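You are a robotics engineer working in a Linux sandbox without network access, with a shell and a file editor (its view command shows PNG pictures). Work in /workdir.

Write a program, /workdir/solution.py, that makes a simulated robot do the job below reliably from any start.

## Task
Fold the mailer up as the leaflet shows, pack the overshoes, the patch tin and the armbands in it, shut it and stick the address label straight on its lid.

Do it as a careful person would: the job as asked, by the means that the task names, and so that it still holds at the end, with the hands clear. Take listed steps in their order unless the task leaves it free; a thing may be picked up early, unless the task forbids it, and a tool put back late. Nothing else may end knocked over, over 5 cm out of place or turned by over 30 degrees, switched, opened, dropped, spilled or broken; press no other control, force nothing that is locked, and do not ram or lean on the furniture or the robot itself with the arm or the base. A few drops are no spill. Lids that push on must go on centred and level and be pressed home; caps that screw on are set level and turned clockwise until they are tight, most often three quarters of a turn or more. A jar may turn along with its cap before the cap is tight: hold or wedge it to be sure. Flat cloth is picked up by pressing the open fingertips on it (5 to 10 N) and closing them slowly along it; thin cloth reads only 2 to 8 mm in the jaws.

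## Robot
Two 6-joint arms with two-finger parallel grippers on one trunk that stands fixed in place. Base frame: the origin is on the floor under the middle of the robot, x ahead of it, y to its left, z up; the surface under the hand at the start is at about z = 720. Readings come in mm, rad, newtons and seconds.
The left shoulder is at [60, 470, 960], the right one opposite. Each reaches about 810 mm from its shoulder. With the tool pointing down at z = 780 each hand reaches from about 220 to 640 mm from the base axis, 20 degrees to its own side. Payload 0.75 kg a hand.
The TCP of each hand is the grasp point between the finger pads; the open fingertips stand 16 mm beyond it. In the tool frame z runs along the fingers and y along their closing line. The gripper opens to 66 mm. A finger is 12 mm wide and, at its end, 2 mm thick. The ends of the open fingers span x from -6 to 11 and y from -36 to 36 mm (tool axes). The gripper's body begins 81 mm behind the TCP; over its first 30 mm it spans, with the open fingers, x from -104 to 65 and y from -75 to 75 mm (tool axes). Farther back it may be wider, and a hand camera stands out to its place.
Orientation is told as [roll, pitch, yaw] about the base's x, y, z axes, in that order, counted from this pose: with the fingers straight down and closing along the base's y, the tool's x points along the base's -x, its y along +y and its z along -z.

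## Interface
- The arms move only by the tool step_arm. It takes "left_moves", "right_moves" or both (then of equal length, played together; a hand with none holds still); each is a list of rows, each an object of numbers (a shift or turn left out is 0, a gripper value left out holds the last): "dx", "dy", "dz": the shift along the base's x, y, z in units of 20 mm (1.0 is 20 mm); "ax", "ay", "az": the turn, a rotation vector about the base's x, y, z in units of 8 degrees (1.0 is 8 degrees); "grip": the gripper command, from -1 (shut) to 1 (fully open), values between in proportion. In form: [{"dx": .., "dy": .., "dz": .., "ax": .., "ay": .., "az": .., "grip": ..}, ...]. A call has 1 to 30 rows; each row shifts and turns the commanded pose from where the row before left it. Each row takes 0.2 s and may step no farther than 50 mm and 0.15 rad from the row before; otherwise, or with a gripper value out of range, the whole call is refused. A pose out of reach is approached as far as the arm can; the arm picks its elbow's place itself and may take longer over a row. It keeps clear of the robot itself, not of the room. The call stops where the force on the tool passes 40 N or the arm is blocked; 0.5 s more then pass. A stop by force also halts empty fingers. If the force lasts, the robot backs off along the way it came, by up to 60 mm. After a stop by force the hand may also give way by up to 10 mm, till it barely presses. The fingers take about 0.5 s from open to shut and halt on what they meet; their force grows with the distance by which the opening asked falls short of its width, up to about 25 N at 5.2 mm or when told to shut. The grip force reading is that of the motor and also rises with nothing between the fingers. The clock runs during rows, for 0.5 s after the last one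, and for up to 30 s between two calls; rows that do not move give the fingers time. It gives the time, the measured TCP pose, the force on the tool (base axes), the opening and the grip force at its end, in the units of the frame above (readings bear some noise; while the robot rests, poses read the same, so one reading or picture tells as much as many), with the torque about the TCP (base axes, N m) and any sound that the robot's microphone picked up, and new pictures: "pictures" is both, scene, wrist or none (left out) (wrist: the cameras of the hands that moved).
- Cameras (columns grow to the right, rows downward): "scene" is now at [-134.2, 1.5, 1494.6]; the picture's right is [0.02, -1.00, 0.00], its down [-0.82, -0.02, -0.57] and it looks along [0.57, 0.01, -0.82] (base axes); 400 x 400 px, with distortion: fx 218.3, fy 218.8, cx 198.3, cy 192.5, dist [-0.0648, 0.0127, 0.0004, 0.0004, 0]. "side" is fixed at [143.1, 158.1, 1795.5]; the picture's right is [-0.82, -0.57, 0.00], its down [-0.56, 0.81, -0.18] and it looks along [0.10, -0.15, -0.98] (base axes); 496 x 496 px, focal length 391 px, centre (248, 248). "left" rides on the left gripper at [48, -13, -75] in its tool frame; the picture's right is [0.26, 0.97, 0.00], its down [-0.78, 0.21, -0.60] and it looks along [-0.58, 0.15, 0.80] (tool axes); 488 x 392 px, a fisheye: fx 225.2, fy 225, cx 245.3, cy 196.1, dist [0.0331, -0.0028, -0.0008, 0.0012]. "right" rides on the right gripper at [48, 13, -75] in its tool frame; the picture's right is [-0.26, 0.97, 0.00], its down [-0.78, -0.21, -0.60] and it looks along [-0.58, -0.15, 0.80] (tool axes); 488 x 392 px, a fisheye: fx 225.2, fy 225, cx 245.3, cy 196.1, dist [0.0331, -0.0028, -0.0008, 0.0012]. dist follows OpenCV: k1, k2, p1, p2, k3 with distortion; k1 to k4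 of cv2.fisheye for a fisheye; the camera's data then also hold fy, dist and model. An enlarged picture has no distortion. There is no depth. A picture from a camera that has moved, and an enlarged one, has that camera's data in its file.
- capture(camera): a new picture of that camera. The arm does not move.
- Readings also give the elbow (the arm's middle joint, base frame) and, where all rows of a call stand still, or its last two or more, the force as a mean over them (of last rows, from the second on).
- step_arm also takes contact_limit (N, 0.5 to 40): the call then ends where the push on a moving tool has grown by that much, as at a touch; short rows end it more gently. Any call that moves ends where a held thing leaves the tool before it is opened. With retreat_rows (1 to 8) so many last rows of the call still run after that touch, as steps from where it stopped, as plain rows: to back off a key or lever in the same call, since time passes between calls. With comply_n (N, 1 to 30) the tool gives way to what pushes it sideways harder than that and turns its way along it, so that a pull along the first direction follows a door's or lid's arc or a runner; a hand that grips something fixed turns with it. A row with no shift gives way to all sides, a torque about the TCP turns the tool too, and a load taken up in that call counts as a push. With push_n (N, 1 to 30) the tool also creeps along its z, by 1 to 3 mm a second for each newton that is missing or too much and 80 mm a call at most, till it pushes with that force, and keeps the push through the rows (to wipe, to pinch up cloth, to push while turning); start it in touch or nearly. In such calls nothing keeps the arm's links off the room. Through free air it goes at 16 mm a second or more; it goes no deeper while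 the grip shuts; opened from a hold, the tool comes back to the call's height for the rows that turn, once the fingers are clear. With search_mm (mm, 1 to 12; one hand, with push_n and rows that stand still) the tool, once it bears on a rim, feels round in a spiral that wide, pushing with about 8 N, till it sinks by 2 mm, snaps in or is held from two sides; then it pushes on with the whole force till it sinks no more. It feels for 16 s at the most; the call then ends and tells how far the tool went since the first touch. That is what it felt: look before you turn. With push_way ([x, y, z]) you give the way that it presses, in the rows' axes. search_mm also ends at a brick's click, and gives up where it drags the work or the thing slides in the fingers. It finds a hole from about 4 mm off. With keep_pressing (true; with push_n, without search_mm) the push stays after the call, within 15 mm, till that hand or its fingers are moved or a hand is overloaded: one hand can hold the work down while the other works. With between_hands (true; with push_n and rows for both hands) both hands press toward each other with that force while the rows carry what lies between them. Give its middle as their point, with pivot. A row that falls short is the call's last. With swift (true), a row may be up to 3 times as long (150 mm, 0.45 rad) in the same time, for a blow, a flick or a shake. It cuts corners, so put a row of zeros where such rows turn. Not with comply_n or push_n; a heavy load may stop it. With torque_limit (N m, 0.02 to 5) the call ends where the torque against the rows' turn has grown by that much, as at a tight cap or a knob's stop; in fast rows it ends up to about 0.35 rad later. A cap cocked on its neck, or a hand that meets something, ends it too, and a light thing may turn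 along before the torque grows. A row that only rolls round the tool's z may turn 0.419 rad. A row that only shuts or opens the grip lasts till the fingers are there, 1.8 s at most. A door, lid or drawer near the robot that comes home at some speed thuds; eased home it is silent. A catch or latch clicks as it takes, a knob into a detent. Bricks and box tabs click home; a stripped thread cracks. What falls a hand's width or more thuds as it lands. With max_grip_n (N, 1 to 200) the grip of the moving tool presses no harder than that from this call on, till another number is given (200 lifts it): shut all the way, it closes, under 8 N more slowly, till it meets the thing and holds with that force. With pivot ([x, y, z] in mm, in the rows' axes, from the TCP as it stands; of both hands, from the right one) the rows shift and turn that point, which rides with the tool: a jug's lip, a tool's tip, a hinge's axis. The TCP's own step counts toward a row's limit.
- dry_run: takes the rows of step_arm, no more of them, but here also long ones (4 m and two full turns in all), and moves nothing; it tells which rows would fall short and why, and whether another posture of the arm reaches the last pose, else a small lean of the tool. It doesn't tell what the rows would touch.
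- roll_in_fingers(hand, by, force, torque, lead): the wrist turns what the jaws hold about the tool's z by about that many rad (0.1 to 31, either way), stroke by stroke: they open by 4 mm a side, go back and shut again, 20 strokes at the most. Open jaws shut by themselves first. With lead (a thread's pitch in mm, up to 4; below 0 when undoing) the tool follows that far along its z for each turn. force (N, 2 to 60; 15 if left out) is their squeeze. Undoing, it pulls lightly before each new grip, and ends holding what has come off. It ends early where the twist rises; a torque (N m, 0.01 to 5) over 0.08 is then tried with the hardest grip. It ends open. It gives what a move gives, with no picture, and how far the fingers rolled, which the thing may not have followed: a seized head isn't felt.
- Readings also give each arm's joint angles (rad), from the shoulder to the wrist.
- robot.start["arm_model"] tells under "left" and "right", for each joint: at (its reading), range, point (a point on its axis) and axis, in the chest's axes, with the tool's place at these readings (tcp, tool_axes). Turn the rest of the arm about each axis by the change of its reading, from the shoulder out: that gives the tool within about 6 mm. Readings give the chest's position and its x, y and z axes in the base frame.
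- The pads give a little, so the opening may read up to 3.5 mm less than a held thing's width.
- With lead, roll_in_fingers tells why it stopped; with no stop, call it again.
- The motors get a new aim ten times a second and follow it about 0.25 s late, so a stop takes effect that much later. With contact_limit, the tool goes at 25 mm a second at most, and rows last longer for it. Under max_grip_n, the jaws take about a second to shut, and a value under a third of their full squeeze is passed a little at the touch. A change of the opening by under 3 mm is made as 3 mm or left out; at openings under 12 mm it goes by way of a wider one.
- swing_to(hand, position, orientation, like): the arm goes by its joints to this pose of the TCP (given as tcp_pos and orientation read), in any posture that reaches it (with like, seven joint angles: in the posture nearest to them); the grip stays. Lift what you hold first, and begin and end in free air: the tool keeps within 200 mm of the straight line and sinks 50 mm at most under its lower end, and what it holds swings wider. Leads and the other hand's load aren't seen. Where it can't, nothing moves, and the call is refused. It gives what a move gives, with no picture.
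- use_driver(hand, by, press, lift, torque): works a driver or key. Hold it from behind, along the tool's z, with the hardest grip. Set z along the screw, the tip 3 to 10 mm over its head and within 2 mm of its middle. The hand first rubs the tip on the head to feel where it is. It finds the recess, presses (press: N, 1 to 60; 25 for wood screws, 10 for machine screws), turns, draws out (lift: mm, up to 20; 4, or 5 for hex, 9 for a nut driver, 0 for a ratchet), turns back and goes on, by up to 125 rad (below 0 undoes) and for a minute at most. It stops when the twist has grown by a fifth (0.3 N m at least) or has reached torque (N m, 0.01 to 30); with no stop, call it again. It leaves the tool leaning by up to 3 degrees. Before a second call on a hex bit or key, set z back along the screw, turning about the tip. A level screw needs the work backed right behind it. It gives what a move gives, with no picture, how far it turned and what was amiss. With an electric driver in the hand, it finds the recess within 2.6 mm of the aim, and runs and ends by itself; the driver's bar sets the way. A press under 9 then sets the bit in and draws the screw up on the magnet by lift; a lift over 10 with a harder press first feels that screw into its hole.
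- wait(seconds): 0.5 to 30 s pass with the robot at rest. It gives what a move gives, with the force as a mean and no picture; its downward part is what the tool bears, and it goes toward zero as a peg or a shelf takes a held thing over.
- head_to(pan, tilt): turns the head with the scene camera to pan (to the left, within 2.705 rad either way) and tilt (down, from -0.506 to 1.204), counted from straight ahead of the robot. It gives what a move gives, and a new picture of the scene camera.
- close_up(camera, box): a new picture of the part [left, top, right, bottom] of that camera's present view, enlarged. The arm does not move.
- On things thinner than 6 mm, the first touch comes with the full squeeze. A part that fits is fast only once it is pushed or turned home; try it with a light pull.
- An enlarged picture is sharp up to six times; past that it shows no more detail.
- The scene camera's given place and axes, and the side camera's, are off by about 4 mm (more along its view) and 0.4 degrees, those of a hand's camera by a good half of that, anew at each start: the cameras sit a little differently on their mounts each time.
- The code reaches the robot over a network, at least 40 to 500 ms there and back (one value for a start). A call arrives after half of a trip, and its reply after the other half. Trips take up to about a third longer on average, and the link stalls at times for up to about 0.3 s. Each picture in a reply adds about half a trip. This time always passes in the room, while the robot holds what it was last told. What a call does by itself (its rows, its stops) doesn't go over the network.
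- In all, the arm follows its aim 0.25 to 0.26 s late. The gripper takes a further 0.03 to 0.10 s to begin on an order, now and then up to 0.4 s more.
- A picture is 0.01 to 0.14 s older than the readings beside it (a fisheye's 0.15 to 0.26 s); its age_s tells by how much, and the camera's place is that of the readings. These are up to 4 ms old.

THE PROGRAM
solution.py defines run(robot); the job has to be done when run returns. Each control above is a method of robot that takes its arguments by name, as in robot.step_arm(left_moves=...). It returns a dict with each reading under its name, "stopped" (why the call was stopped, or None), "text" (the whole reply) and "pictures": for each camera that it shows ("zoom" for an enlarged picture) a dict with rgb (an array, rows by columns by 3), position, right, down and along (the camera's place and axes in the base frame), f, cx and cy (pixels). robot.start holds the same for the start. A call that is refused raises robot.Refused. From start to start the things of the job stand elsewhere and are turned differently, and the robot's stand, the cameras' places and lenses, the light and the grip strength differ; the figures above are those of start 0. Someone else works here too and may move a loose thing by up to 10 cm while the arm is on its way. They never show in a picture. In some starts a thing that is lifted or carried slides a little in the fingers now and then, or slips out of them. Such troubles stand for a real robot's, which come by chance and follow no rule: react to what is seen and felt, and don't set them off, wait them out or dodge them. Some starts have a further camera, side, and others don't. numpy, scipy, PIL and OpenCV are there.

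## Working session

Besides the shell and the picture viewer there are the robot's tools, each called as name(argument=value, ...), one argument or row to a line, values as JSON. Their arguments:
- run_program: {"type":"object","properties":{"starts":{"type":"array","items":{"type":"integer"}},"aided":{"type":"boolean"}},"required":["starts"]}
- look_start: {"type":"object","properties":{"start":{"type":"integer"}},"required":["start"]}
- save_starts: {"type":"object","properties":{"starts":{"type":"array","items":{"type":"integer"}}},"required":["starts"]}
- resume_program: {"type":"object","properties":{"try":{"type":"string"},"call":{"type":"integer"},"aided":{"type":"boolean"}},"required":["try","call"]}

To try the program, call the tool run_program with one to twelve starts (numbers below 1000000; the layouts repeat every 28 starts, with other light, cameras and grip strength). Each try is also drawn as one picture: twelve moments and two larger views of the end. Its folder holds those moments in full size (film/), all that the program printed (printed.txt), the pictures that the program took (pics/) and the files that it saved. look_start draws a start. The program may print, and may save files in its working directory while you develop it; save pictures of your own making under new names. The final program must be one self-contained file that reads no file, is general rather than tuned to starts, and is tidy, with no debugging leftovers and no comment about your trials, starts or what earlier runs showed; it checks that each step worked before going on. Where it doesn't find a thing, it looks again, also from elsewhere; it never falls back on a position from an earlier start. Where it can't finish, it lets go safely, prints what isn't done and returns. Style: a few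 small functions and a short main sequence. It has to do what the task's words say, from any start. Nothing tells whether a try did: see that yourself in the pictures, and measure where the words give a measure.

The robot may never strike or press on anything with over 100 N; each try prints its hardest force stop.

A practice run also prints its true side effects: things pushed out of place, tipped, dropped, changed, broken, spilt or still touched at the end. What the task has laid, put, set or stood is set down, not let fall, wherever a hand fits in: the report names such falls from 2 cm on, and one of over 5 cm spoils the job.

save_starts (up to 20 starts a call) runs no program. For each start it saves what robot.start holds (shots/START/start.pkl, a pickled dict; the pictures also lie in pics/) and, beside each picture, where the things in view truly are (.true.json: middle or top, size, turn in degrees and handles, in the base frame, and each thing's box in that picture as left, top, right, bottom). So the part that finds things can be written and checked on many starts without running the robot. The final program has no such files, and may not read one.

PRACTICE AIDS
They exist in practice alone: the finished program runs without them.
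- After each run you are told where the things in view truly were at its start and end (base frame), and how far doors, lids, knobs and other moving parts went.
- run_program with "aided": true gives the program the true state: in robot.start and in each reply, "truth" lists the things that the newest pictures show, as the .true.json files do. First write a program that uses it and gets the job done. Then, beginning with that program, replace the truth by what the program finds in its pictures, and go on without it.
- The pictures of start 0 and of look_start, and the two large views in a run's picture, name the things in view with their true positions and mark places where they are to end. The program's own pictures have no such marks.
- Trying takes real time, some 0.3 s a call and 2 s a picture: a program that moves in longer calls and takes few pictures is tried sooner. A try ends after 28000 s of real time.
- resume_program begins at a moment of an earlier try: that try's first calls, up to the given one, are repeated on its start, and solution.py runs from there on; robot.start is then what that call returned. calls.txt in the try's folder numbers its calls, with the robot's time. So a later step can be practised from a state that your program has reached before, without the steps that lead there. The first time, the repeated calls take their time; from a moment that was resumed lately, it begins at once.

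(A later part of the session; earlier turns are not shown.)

```bash
cd /workdir; ls; wc src/* tools/*; ls runs
```

```text
pics
runs
shots
solution.py
src
start0
tools
   91   523  3361 src/a_kin.py
  170   982  8186 src/b_ctl.py
  285  1911 13820 src/c_vis.py
   74   517  3616 src/d_box.py
  133  1187  8506 src/dev.py
   25    54  1318 src/exp.py
   26   102  1661 tools/layouts.py
   81   220  4195 tools/lib0.py
    1    12   131 tools/mk.sh
   14    47   658 tools/mont.py
   61   233  3918 tools/plan.py
    6    17   180 tools/truth.py
   87   239  5216 tools/vis0.py
 1054  6044 54766 total
003_start0
004_start0
005_start5
006_start5
006_start9
007_start14
007_start9
008_start9
009_start9
010_start9
011_start9
012_start9
013_start9
014_start9
015_start9
```

```bash
cd /workdir; cat src/a_kin.py src/b_ctl.py
```

```text
import cv2
import numpy as np
from scipy.ndimage import map_coordinates
from scipy.optimize import least_squares
from scipy.spatial.transform import Rotation

# ---------------------------------------------------------------- kinematics

SIDE = {"right": 1, "left": -1}
DOWN = np.diag([-1.0, 1.0, -1.0])                       # tool axes with the fingers straight down
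FLANGE = np.array([[0, 0, 1], [0, 1, 0], [-1, 0, 0.0]])  # tool axes in the last link's axes
TIP = np.array([3.8, 0.0, 16.0])                        # middle of the fingers' ends, from the TCP
HAND = 199.7                                            # wrist to TCP
LIMITS = np.array([[-3.05, 3.05], [-1.81, 1.22], [0.04, 3.10], [-3.05, 3.05], [-1.83, 2.19], [-3.05, 3.05]])
FRICTION = np.radians([0.18, 1.08, 0.56, 0.25, 0.25, 0.2])  # how far each joint trails its command
TABLE = 720.0


class Trouble(Exception):
    """A step could not be done."""


def vec(*a):
    return np.array(a, float)


def unit(v):
    return v / (np.linalg.norm(v, axis=-1, keepdims=True) + 1e-12)


def rot_x(a):
    c, s = np.cos(a), np.sin(a)
    return np.array([[1, 0, 0], [0, c, -s], [0, s, c]])


def rot_y(a):
    c, s = np.cos(a), np.sin(a)
    return np.array([[c, 0, s], [0, 1, 0], [-s, 0, c]])


def rot_z(a):
    c, s = np.cos(a), np.sin(a)
    return np.array([[c, -s, 0], [s, c, 0], [0, 0, 1]])


def turn(w):
    return cv2.Rodrigues(np.asarray(w, float))[0]


def turn_of(R):
    return Rotation.from_matrix(R).as_rotvec()


def tool(toward=0.0, lean=0.0, yaw=None):
    """Tool axes: fingers down, turned by yaw, then leant so that they point toward an azimuth (degrees)."""
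    a = np.radians(toward)
    return turn(np.radians(lean) * vec(np.sin(a), -np.cos(a), 0)) @ rot_z(a if yaw is None else np.radians(yaw)) @ DOWN


def chain(hand, q):
    """TCP, tool axes, and the points and axes of the joints."""
    s = SIDE[hand]
    shoulder = vec(60, -470 * s, 960)
    waist = rot_z(s * q[0])
    elbow = shoulder + waist @ rot_y(q[1]) @ vec(60, 0, 300)
    fore = waist @ rot_y(q[1] + q[2] - np.pi / 2)
    wrist = elbow + 300 * fore[:, 0]
    rolled = fore @ rot_x(s * q[3])
    last = rolled @ rot_y(q[4]) @ rot_x(s * q[5])
    points = np.array([shoulder, shoulder, elbow, wrist, wrist, wrist])
    axes = np.array([s * waist[:, 2], waist[:, 1], waist[:, 1], s * fore[:, 0], rolled[:, 1], s * last[:, 0]])
    return wrist + HAND * last[:, 0], last @ FLANGE, points, axes


def joints_for(hand, tcp, R, near):
    """Joint angles for a TCP pose, with the wrist as in 'near'; None if the arm is too short."""
    s = SIDE[hand]
    last = R @ FLANGE.T
    w = tcp - HAND * last[:, 0] - vec(60, -470 * s, 960)
    a, r, upper, bend = np.arctan2(w[1], w[0]), np.hypot(w[0], w[1]), np.hypot(60, 300), np.arctan2(60, 300)
    d = np.hypot(r, w[2])
    if d > upper + 299:
        return None
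    q2 = np.pi / 2 - np.arctan2(w[2], r) - np.arccos((upper**2 + d * d - 300**2) / (2 * upper * d)) - bend
    q3 = np.pi - np.arccos((upper**2 + 300**2 - d * d) / (2 * upper * 300)) + bend
    M = (rot_z(a) @ rot_y(q2 + q3 - np.pi / 2)).T @ last
    both = [vec(s * a, q2, q3, s * np.arctan2(g * M[1, 0], -g * M[2, 0]), g * np.arccos(np.clip(M[0, 0], -1, 1)),
                s * np.arctan2(g * M[0, 1], g * M[0, 2])) for g in (1, -1)]
    return min(both, key=lambda q: np.abs(q - near)[3:].sum())


# ---------------------------------------------------------------- moving the arms

class Arm:
    """One arm: where its fingertips truly are, and what to command so that they get to a goal."""

    def __init__(self, hand, reply):
        self.hand = hand
        self.set_errors(np.zeros(18))
        self.opening = 66.0
        self.q = np.delete(reply[hand + "_joint angles"], 2)
        self.command = (reply[hand + "_tcp_pos"] + vec(0, 0, 4), DOWN)
        self.drift = np.zeros(6)        # what the joints' commands are off by, learned in free motion
        self.read(reply)
        self.aim = self.q
        self.goal = self.pose()

    def read(self, reply):
        tcp = np.array(reply[self.hand + "_tcp_pos"])
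        R = Rotation.from_euler("xyz", reply[self.hand + "_orientation"]).as_matrix() @ DOWN
        told = np.delete(reply[self.hand + "_joint angles"], 2)
        fine = joints_for(self.hand, tcp, R, told)
        self.q = told if fine is None or np.abs(fine - told).max() > 0.02 else fine
        self.gap = reply[self.hand + "_opening"]
        self.force = np.array(reply[self.hand + "_force"])

    def set_errors(self, errors):
        """Joint offsets, shift and turn of the arm's foot, shift and turn of its camera (mm, degrees)."""
        self.offsets, self.mount = np.radians(errors[:6]), errors[12:]
        self.foot_turn = turn(np.radians(errors[9:12]))
        foot = vec(60, -470 * SIDE[self.hand], 960)
        self.foot_shift = errors[6:9] + foot - self.foot_turn @ foot

    def pose(self, q=None):
        """True place of the fingertips and true tool axes."""
        tcp, R = chain(self.hand, (self.q if q is None else q) + self.offsets)[:2]
        return self.foot_turn @ (tcp + R @ TIP) + self.foot_shift, self.foot_turn @ R

    def solve(self, p, R, near):
        """Joint readings at which the fingertips truly have this pose; None if out of reach."""
        back = self.foot_turn.T
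        q = joints_for(self.hand, back @ (p - R @ TIP - self.foot_shift), back @ R, near + self.offsets)
        if q is None:
            return None
        q = q - self.offsets
        return q if np.all((q > LIMITS[:, 0] + 0.02) & (q < LIMITS[:, 1] - 0.02)) else None

    def slack(self):
        """By how much each joint's command leads the joint."""
        told = joints_for(self.hand, *self.command, self.q)
        return np.zeros(6) if told is None else told - self.q - self.drift

    def commands(self, path):
        """Command poses for a path of joint angles: each joint is led by its friction."""
        lead, before, out = np.clip(self.slack(), -FRICTION, FRICTION), self.q, []
        for q in path:
            lead = np.clip(lead + 12 * (q - before), -FRICTION, FRICTION)
            out.append(chain(self.hand, q + lead + self.drift)[:2])
            before = q
        self.lead, self.aim = lead, path[-1]
        return out

    def learn(self):
        """After a free motion: put what is left of the error down to the commands."""
        slack = self.slack()
        sliding = np.abs(self.lead) > 0.99 * FRICTION
        extra = np.where(sliding, slack - self.lead, slack - np.clip(slack, -FRICTION, FRICTION))
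        self.drift += 0.8 * np.clip(extra, -0.03, 0.03)


def between(a, b, t):
    return a[0] + t * (b[0] - a[0]), turn(t * turn_of(b[1] @ a[1].T)) @ a[1]


def apart(a, b):
    return np.linalg.norm(b[0] - a[0]), np.linalg.norm(turn_of(b[1] @ a[1].T))


class Rig:
    """The robot, moved by true fingertip poses."""

    def __init__(self, robot):
        self.robot = robot
        self.arms = {hand: Arm(hand, robot.start) for hand in SIDE}
        self.sounds = []

    def call(self, name, **args):
        reply = getattr(self.robot, name)(**args)
        if "left_tcp_pos" in reply:
            for arm in self.arms.values():
                arm.read(reply)
        return reply

    def play(self, paths, **args):
        """Send joint paths of equal length, one row for each point."""
        poses = {hand: self.arms[hand].commands(path) for hand, path in paths.items()}
        rows = {hand: [] for hand in paths}
        at = {hand: self.arms[hand].command for hand in paths}
        for k in range(len(next(iter(poses.values())))):
            gaps = [apart(at[hand], poses[hand][k]) for hand in paths]
            parts = int(max(max(d / 48, a / 0.145) for d, a in gaps)) + 1
            for hand in paths:
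                shift, spin = poses[hand][k][0] - at[hand][0], turn_of(poses[hand][k][1] @ at[hand][1].T)
                values = np.r_[shift / 20 / parts, np.degrees(spin) / 8 / parts, self.arms[hand].opening / 33 - 1]
                rows[hand] += [dict(zip(("dx", "dy", "dz", "ax", "ay", "az", "grip"), values.tolist()))] * parts
                at[hand] = poses[hand][k]
        for k in range(0, len(next(iter(rows.values()))), 30):
            reply = self.call("step_arm", **{hand + "_moves": r[k:k + 30] for hand, r in rows.items()}, **args)
            if reply["stopped"] or "out of reach" in reply["text"]:
                for hand in paths:
                    arm = self.arms[hand]
                    arm.command, arm.goal, arm.drift = chain(hand, arm.q)[:2], arm.pose(), np.zeros(6)
                raise Trouble("the arm was stopped: " + str(reply["stopped"] or "out of reach"))
        for hand in paths:
            self.arms[hand].command = at[hand]
        return reply

    def move(self, step=20.0, free=True, **ways):
        """Move hands along straight lines through fingertip poses; each hand gets equally many."""
        ways = {hand: [self.arms[hand].goal] + (w if isinstance(w, list) else [w]) for hand, w in ways.items()}
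        paths = {hand: [] for hand in ways}
        for k in range(1, len(next(iter(ways.values())))):
            gaps = [apart(w[k - 1], w[k]) for w in ways.values()]
            n = int(max(max(d / step, a / min(0.13, step / 100)) for d, a in gaps)) + 1
            for hand, w in ways.items():
                for t in np.arange(1, n + 1) / n:
                    pose = between(w[k - 1], w[k], t)
                    q = self.arms[hand].solve(*pose, paths[hand][-1] if paths[hand] else self.arms[hand].q)
                    if q is None:
                        raise Trouble(f"the {hand} hand cannot reach {pose[0].round()}")
                    paths[hand].append(q)
        reply = self.play(paths)
        for hand, w in ways.items():
            self.arms[hand].goal = w[-1]
            if free is True or (free and hand in free):
                self.arms[hand].learn()
        return reply

    def swing(self, **goals):
        """Move hands through free air by their joints, with the wrist in its usual posture."""
        ends = {}
        for hand, goal in goals.items():
            ends[hand] = self.arms[hand].solve(*goal, vec(0, 0, 0, 0, 9, 0))
            if ends[hand] is None:
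                raise Trouble(f"the {hand} hand cannot reach {goal[0].round()}")
        n = int(max(np.max(np.abs(q - self.arms[hand].q) / [0.07, 0.07, 0.08, 0.13, 0.13, 0.13])
                    for hand, q in ends.items())) + 1
        self.play({hand: list(np.linspace(self.arms[hand].q, q, n + 1)[1:]) for hand, q in ends.items()})
        for hand, goal in goals.items():
            self.arms[hand].goal = goal
            self.arms[hand].learn()

    def miss(self, hand):
        return self.arms[hand].pose()[0] - self.arms[hand].goal[0]

    def settle(self, *hands, within=1.0, tries=4):
        """Correct free hands until they are at their goals."""
        for _ in range(tries):
            off = [hand for hand in hands if np.linalg.norm(self.miss(hand)) > within]
            if not off:
                return
            self.move(**{hand: self.arms[hand].goal for hand in off})

    def grip(self, force=200, **openings):
        """Set the jaws' opening in mm and their greatest force, with the arms at rest."""
        for hand, mm in openings.items():
            self.arms[hand].opening = float(np.clip(mm, 0, 66))
        return self.call("step_arm", **{hand + "_moves": [{"grip": self.arms[hand].opening / 33 - 1}] * 2
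                                        for hand in openings}, max_grip_n=force)
```

```bash
cd /workdir; cat src/c_vis.py src/d_box.py
```

```text
# ---------------------------------------------------------------- cameras and edges

AXES = ("right", "down", "along")


def project(pic, points):
    """Pixel positions of points."""
    d = np.asarray(points, float) - pic["position"]
    x, y, z = (d @ pic[k] for k in AXES)
    k = pic.get("dist")
    if pic.get("model") == "fisheye":
        r = np.hypot(x, y) + 1e-9
        t = np.arctan2(r, z)
        s = t * (1 + t**2 * (k[0] + t**2 * (k[1] + t**2 * (k[2] + t**2 * k[3])))) / r
    else:
        z = np.maximum(z, 1e-3)
        r2 = np.minimum((x * x + y * y) / (z * z), 3.0)
        s = (1.0 if k is None else 1 + r2 * (k[0] + r2 * k[1])) / z
    return np.stack([pic["cx"] + pic["f"] * s * x, pic["cy"] + pic.get("fy", pic["f"]) * s * y], -1)


def nudged(pic, by):
    """The same picture with its camera shifted (mm) and turned (degrees)."""
    R = turn(np.radians(by[3:6]))
    return {**pic, "position": pic["position"] + by[:3], **{k: R @ pic[k] for k in AXES}}


def carried(pic, pose):
    """A picture whose camera is given in the frame 'pose', with the camera in the outer frame."""
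    return {**pic, "position": pose[0] + pose[1] @ pic["position"], **{k: pose[1] @ pic[k] for k in AXES}}


def inverse(pose):
    return -pose[1].T @ pose[0], pose[1].T


def sample(image, at):
    """Image values at pixel positions; NaN outside."""
    if image.ndim == 3:
        return np.stack([sample(image[..., k], at) for k in range(image.shape[2])], -1)
    return map_coordinates(image, [at[..., 1], at[..., 0]], order=1, cval=np.nan)


def smooth(pic):
    if "smooth" not in pic:
        pic["smooth"] = cv2.GaussianBlur(pic["rgb"].astype(np.float32), (0, 0), 0.7)
    return pic["smooth"]


def tealness(rgb):
    """About 0.25 on the card, near 0 on grey and black things, about -0.35 on wood."""
    return (rgb[..., 1] - rgb[..., 0]) / (rgb[..., 1] + rgb[..., 0] + 12)


def seek_edges(pic, points, along, outward, reach, score):
    """Search across model edges for the best step in the picture: its place, the direction searched, and success."""
    at = project(pic, points)
    t = project(pic, points + along) - at
    n = unit(np.c_[t[:, 1], -t[:, 0]])
    n *= np.where(((project(pic, points + outward) - at) * n).sum(1) < 0, -1, 1)[:, None]
    s = np.arange(-reach - 3, reach + 3.1, 0.5)
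    strip = sample(smooth(pic), at[:, None] + s[:, None] * n[:, None])
    s = s[6:-6]
    step = np.nan_to_num(score(strip[:, :-12], strip[:, 4:-8], strip[:, 8:-4], strip[:, 12:]))
    step *= 1 - 0.4 * np.abs(s) / reach
    best = step.max(1)
    weight = np.maximum(step - 0.6 * best[:, None], 0) * (np.abs(s - s[step.argmax(1), None]) < 2)
    return at + ((weight @ s) / (weight.sum(1) + 1e-9))[:, None] * n, n, best > 1


def card_to_wood(deep, inner, outer, far):
    return (tealness(inner) - tealness(outer)) / 0.1 * (tealness(deep) > 0.08) * (tealness(far) < -0.12)


def dark_to_light(deep, inner, outer, far):
    return np.linalg.norm(outer - inner, axis=-1) / 10 * (deep.max(-1) < 100) * (outer.max(-1) > inner.max(-1))


def fit_edges(views, guess, spread, reaches, score):
    """Fit parameters to edges. views(x) lists (picture, points, along, outward); spread is the guess's uncertainty.

    Gives the parameters, the square root of their information, and the count of edge points that agree."""
    x = guess = np.array(guess, float)
    for reach in reaches:
        found = [seek_edges(*view, reach, score) for view in views(x)]

        def misfit(x):
            off = [((project(view[0], view[1][ok]) - at[ok]) * n[ok]).sum(1) for view, (at, n, ok) in zip(views(x), found)]
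            return np.concatenate(off)

        for _ in range(3):
            off = misfit(x)
            slope = np.stack([(misfit(x + 0.01 * e) - off) / 0.01 for e in np.eye(len(x))], 1)
            weight = 1 / np.sqrt(1 + (off / max(0.5, reach / 5)) ** 2)
            A = np.vstack([slope * weight[:, None], np.diag(1 / np.asarray(spread, float))])
            x = x - np.linalg.lstsq(A, np.r_[off * weight, (x - guess) / spread], rcond=None)[0]
    return x, np.linalg.qr(slope * weight[:, None], mode="r"), int((np.abs(misfit(x)) < 1).sum())


def top_view(pic, xs, ys, z):
    """The picture as seen from above on a level plane, indexed [x, y]."""
    x, y = np.meshgrid(xs, ys, indexing="ij")
    return sample(smooth(pic), project(pic, np.stack([x, y, np.full_like(x, z)], -1)))


def scene_zoom(rig, point, half):
    """An enlarged picture of the head's camera around a point, with its calibrated pose."""
    whole = rig.scene
    u, v = project(whole, point)
    size = whole["rgb"].shape[0]
    w = np.clip(whole["f"] * half / ((point - whole["position"]) @ whole["along"]), size / 12, size / 2)
    u, v = np.clip([u, v], w, size - w)
    box = [int(round(k)) for k in (u - w, v - w, u + w, v + w)]
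    return nudged(rig.call("close_up", camera="scene", box=box)["pictures"]["zoom"], rig.scene_error)


def hand_picture(rig, hand):
    """A picture of a hand's camera, with the camera given from the fingertips in tool axes."""
    reply = rig.call("wait", seconds=0.5)
    pic = rig.call("capture", camera=hand)["pictures"][hand]
    R = Rotation.from_euler("xyz", reply[hand + "_orientation"]).as_matrix() @ DOWN
    return carried(pic, inverse((reply[hand + "_tcp_pos"] + R @ TIP, R)))


def hand_look(rig, hand):
    """A picture of a hand's camera, with its calibrated pose."""
    arm = rig.arms[hand]
    pic = nudged(hand_picture(rig, hand), arm.mount)
    return carried(pic, arm.pose())


# ---------------------------------------------------------------- the flat blank, and calibration on it

SHEET = 722.0   # height at which the flat card's edges show
HALF_CUT = [(0, -106), (5.2, -107.1), (9.1, -111.1), (11.2, -116.7), (90, -116.7), (92, -114.5), (114.7, -113),
            (139.3, -98.6), (139.3, -61.1), (135.5, -57), (156.7, -55.4), (156.8, -51.2), (223.4, -48), (223.5, -39),
            (226.4, -36.5), (226.4, -20), (223.5, -17), (223.5, 17), (226.4, 20), (226.4, 36.5), (223.5, 39),
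            (223.4, 48), (156.8, 51.2), (156.7, 55.4), (135.5, 57), (139.3, 61.1), (139.3, 98.8), (114.8, 113),
            (91.7, 114.7), (90.5, 120.6), (99.4, 124.3), (108, 130), (118.2, 139.8), (127.6, 151.5), (135.6, 164),
            (135.5, 195.5), (82.8, 214.7), (82.6, 221.6), (77.2, 222), (77.1, 256.7), (75.6, 263.9), (71.7, 270.1),
            (64, 276), (55.8, 277.8)]
CUT = np.array(HALF_CUT + [(-u, v) for u, v in HALF_CUT[:0:-1]], float)
SLOTS = [np.array([(84.1, 17.1), (84.1, 39.5), (88.8, 39.5), (88.8, 17.1)]) * [a, b] for a in (1, -1) for b in (1, -1)]


def place_of(x, y, yaw, z=TABLE):
    """Frame of the mailer: u to its right, v toward the lid, w up from the table; yaw in degrees."""
    return vec(x, y, z), rot_z(np.radians(yaw))


def rim(polygon, step=4.0, hole=False):
    """Points along a flat polygon's sides, with the sides' directions and outward normals."""
    after = np.roll(polygon, -1, 0)
    sense = np.sign((polygon[:, 0] * after[:, 1] - after[:, 0] * polygon[:, 1]).sum()) * (-1 if hole else 1)
    rows = []
    for a, b in zip(polygon, after):
        n, t = int(np.linalg.norm(b - a) / step), unit(b - a)
        rows += [[(*(a + (k + 0.5) / n * (b - a)), 0), (*t, 0), (t[1] * sense, -t[0] * sense, 0)] for k in range(n)]
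    return np.array(rows).transpose(1, 0, 2)


def put(edges, pose):
    return edges[0] @ pose[1].T + pose[0], edges[1] @ pose[1].T, edges[2] @ pose[1].T


BLANK_EDGES = np.concatenate([rim(CUT)] + [rim(slot, hole=True) for slot in SLOTS], 1)


def finger_edges(gap):
    """The three straight outlines of each finger that its camera sees, from the fingertips."""
    lines = [((4.87, 2.5, 0), (8.2, 16.8, -40), (1, 1, 0)), ((4.87, 0, 0), (-9.7, 0, 0), (0, -1, 1)),
             ((-4.84, 0, 0), (-17.9, 4.9, -50), (-1, -1, 0))]
    rows = [np.array([vec(*a) + t * vec(*d) + [0, gap / 2, 0], unit(vec(*d)), unit(vec(*n))]) * [1, s, 1]
            for s in (1, -1) for a, d, n in lines for t in np.linspace(0.15, 0.9, 7)]
    return np.array(rows).transpose(1, 0, 2)


def search_blank(pic):
    """Rough place of the flat blank in a picture, and how well it fits."""
    xs, ys = np.arange(-100.0, 900, 5), np.arange(-700.0, 700, 5)
    teal = np.nan_to_num(tealness(top_view(pic, xs, ys, SHEET)))
    votes = ((teal > 0.08) * 1.0 - (teal < -0.12)).astype(np.float32)
    best = (-np.inf,)
    for yaw in range(-180, 180, 3):
        shape = np.zeros((129, 129), np.uint8)
        corners = CUT @ rot_z(np.radians(yaw))[:2, :2].T / 5 + 64
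        cv2.fillPoly(shape, [np.round(corners[:, ::-1] * 16).astype(np.int32)], 1, shift=4)
        pattern = 2.0 * shape - cv2.dilate(shape, np.ones((7, 7), np.uint8))
        match = cv2.matchTemplate(votes, pattern.astype(np.float32), cv2.TM_CCORR) / np.abs(pattern).sum()
        i, j = np.unravel_index(match.argmax(), match.shape)
        best = max(best, (match[i, j], xs[i + 64], ys[j + 64], yaw))
    return vec(*best[1:]), best[0]


def fit_blank(pics, guess, reaches=(10, 5, 3)):
    def views(x):
        return [(pic, *put(BLANK_EDGES, place_of(*x, SHEET))) for pic in pics]
    x, _, count = fit_edges(views, guess, [20, 20, 8], reaches, card_to_wood)
    return x, count


def camera_on_blank(pics, blank, spread, reaches):
    """Pose of a camera in the blank's frame, from its pictures of the blank, and that pose's weight."""
    pics = [carried(pic, inverse(place_of(*blank, SHEET))) for pic in pics]
    x, weight, count = fit_edges(lambda x: [(nudged(pic, x), *BLANK_EDGES) for pic in pics], np.zeros(6), spread,
                                 reaches, card_to_wood)
    return (nudged(pics[0], x), weight) if count > 70 else None


def camera_misfit(pic, blank, seen):
    pic = carried(pic, inverse(place_of(*blank, SHEET)))
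    axes, seen_axes = (np.stack([p[k] for k in AXES], 1) for p in (pic, seen[0]))
    off = np.r_[pic["position"] - seen[0]["position"], np.degrees(turn_of(axes @ seen_axes.T))]
    noise = np.diag([0.3, 0.3, 0.3, 0.1, 0.1, 0.1]) ** 2 + np.linalg.inv(seen[1].T @ seen[1] + 1e-6 * np.eye(6))
    return np.linalg.solve(np.linalg.cholesky(noise), off)


def solve_errors(rig, blank, scene_pics, shots):
    """One fit of the blank's place and of the errors of both arms and all cameras. shots: (hand, q, gap, picture)."""
    scene = camera_on_blank(scene_pics, blank, [8, 8, 8, 0.8, 0.8, 0.8], (6, 3, 3))
    seen, mounts = [], {}
    for hand, arm in rig.arms.items():
        own = [(q, gap, pic) for h, q, gap, pic in shots if h == hand]
        mounts[hand] = fit_edges(lambda x: [(nudged(pic, x), *finger_edges(gap)) for _, gap, pic in own], np.zeros(6),
                                 [4, 4, 4, 0.3, 0.3, 0.3], (14, 6, 3), dark_to_light)[:2]
        for q, _, pic in own:
            fit = camera_on_blank([carried(nudged(pic, mounts[hand][0]), arm.pose(q))], blank, [15, 15, 15, 5, 5, 5],
                                  (40, 25, 12, 6, 3, 3))
            if fit:
                seen.append((hand, q, pic, fit))
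    if scene is None or any(sum(s[0] == hand for s in seen) < 4 for hand in SIDE):
        return None
    spread = np.r_[[30, 30, 10], [4, 4, 4, 0.4, 0.4, 0.4], ([1.5, 1, 1, 4, 3, 3] + [4] * 3 + [0.5] * 3 + [3] * 3 + [0.3] * 3) * 2]
    start = np.r_[blank, np.zeros(42)]

    def misfit(x):
        out = [(x - start) / spread, camera_misfit(nudged(scene_pics[0], x[3:9]), x[:3], scene)]
        for k, (hand, arm) in enumerate(rig.arms.items()):
            arm.set_errors(x[9 + 18 * k:27 + 18 * k])
            out.append(mounts[hand][1] @ (arm.mount - mounts[hand][0]) / 2)
        for hand, q, pic, fit in seen:
            arm = rig.arms[hand]
            out.append(camera_misfit(carried(nudged(pic, arm.mount), arm.pose(q)), x[:3], fit))
        return np.concatenate(out)

    x = least_squares(misfit, start, x_scale=spread, max_nfev=8).x
    x = least_squares(misfit, x, x_scale=spread, loss="soft_l1", f_scale=2, max_nfev=8).x
    left_over = np.sqrt(np.mean(misfit(x)[len(x):] ** 2))
    rig.scene_error = x[3:9]
    note("calibration", len(seen), round(left_over, 2), x[:9], "\n", x[9:27], "\n", x[27:])
    return x[:3] if left_over < 3 else None


REST = {"left": (vec(270, 470, 960), tool()), "right": (vec(270, -470, 960), tool())}
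# fingertips from the blank's middle (x, y to the hand's own side, z), and the tool's azimuth, lean and yaw
SURVEY = [((70, 170, 170), (0, 0, 0)), ((40, 130, 130), (110, 35, 60)), ((30, 90, 110), (70, 22, 110)),
          ((60, 150, 120), (120, 45, 140)), ((110, 130, 150), (10, 30, 40)), ((90, 100, 120), (60, 20, -30)),
          ((40, 170, 200), (60, 0, 70))]


def calibrate(rig):
    """Find the blank and take the arms' and cameras' errors from pictures of it."""
    rig.swing(**REST)
    rig.scene = rig.call("head_to", pan=0.0, tilt=1.0)["pictures"]["scene"]
    rig.scene_error = np.zeros(6)
    blank, match = search_blank(scene_zoom(rig, vec(380, 0, TABLE), 480))
    note("search", blank, match)
    at, R = place_of(*blank)
    blank, _ = fit_blank([scene_zoom(rig, at + R @ vec(0, 80, 0), 290)], blank)
    tiles = [scene_zoom(rig, at + R @ vec(u, v, 0), 150) for u, v in ((-120, 10), (120, 10), (0, 190))]
    shots = []
    for hand, s in SIDE.items():
        for (x, y, z), (toward, lean, yaw) in SURVEY:
            goal = vec(320 + x, 0.5 * blank[1] - s * y, TABLE + z), tool(s * toward, lean, s * yaw)
            if rig.arms[hand].solve(*goal, vec(0, 0, 0, 0, 9, 0)) is not None:
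                rig.swing(**{hand: goal})
                pic = hand_picture(rig, hand)
                shots.append((hand, rig.arms[hand].q, rig.arms[hand].gap, pic))
        rig.swing(**{hand: REST[hand]})
    blank = solve_errors(rig, blank, tiles, shots)
    for arm in rig.arms.values():
        arm.goal = arm.pose()
    return blank


# ---------------------------------------------------------------- the mailer's panels

MID = 1.5       # height of the card's middle above the table


def both_halves(half):
    return half + [(-u, v) for u, v in half[::-1]]


def make_panels():
    """Each panel: its parent, a point on its crease, the crease's axis, and its outline as it lies flat."""
    panels = {
        "base": (None, (0, 0), (1, 0), both_halves([(93.3, -54), (93.3, 54)])),
        "front": ("base", (0, -54), (-1, 0), both_halves([(5.2, -107.1), (9.1, -111.1), (11.2, -116.7), (90, -116.7), (90, -54)])),
        "back": ("base", (0, 54), (1, 0), both_halves([(90, 54), (90, 117)])),
        "lid": ("back", (0, 117), (1, 0), both_halves([(82.3, 117), (82.3, 221.5)])),
        "flap": ("lid", (0, 221.5), (1, 0), both_halves([(77.2, 221.5), (77.1, 256.7), (75.6, 263.9), (71.7, 270.1), (64, 276), (55.8, 277.8)]))}
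    ear = [(90, 57), (135.5, 57), (139.3, 61.1), (139.3, 98.7), (114.8, 113), (90, 114.7)]
    sides = {
        "front ear": ("front", 90, [(u, -v) for u, v in ear]),
        "back ear": ("back", 90, ear),
        "wing": ("lid", 82.3, [(82.3, 119), (90.5, 120.6), (99.4, 124.3), (108, 130), (118.2, 139.8), (127.6, 151.5), (135.6, 164),
                               (135.5, 195.5), (82.3, 214.7)]),
        "outer": ("base", 93.3, [(93.3, -55.4), (156.6, -55.4), (156.6, 55.4), (93.3, 55.4)]),
        "top": ("outer", 156.6, [(156.6, -51.2), (163.2, -51), (163.2, 51), (156.6, 51.2)]),
        "inner": ("top", 163.2, [(163.2, -51), (223.5, -48), (223.5, 48), (163.2, 51)])}
    for hand, s in SIDE.items():
        for name, (parent, u, outline) in sides.items():
            panels[f"{hand} {name}"] = (parent if parent in panels else f"{hand} {parent}", (s * u, 0), (0, -s),
                                        [(s * a, b) for a, b in outline])
    return panels


PANELS = make_panels()


def panel_poses(place, angles):
    """For each panel, the frame that takes its flat coordinates (w = 0 on the card's middle) into the room."""
    poses = {"base": (place[0] + place[1] @ vec(0, 0, MID), place[1])}
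    for name, (parent, point, axis, _) in PANELS.items():
        if parent:
            p, R = poses[parent]
            fold = turn(np.radians(angles.get(name, 0.0)) * vec(*axis, 0))
            poses[name] = p + R @ (vec(*point, 0) - fold @ vec(*point, 0)), R @ fold
    return poses


MIRROR = np.diag([1.0, -1.0, 1.0])
OTHER = {"left": "right", "right": "left"}


def spot(rig, hand, point, aim, finger=0):
    """Fingertip pose at a point of the mailer, told as for the right hand and mirrored for the left.

    aim is as for tool(), with the lid's direction as azimuth 0; finger (1 or -1) puts that finger's inner edge there."""
    s, (at, B) = SIDE[hand], place_of(*rig.blank)
    R = aim if np.ndim(aim) == 2 else tool(*aim)
    R = rot_z(np.radians(rig.blank[2] + 90)) @ (R if s == 1 else MIRROR @ R @ MIRROR)
    return at + B @ (vec(*point) * [s, 1, 1]) - R[:, 1] * s * finger * rig.arms[hand].opening / 2, R


def arc(radius, angle, behind=0.0):
    """Distance from a crease and height of a point on a panel that has been raised by an angle."""
    a = np.radians(angle)
    return radius * np.cos(a) + behind * np.sin(a), MID + radius * np.sin(a) - behind * np.cos(a)


def hold(rig, hand, point, aim, press=8.0):
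    """Press the mailer on the table with a hand that is above the point."""
    rig.move(**{hand: spot(rig, hand, vec(*point) + [0, 0, 8], aim)})
    rig.settle(hand, within=2)
    rig.move(step=6, free=False, **{hand: spot(rig, hand, vec(*point) - [0, 0, press], aim)})
```

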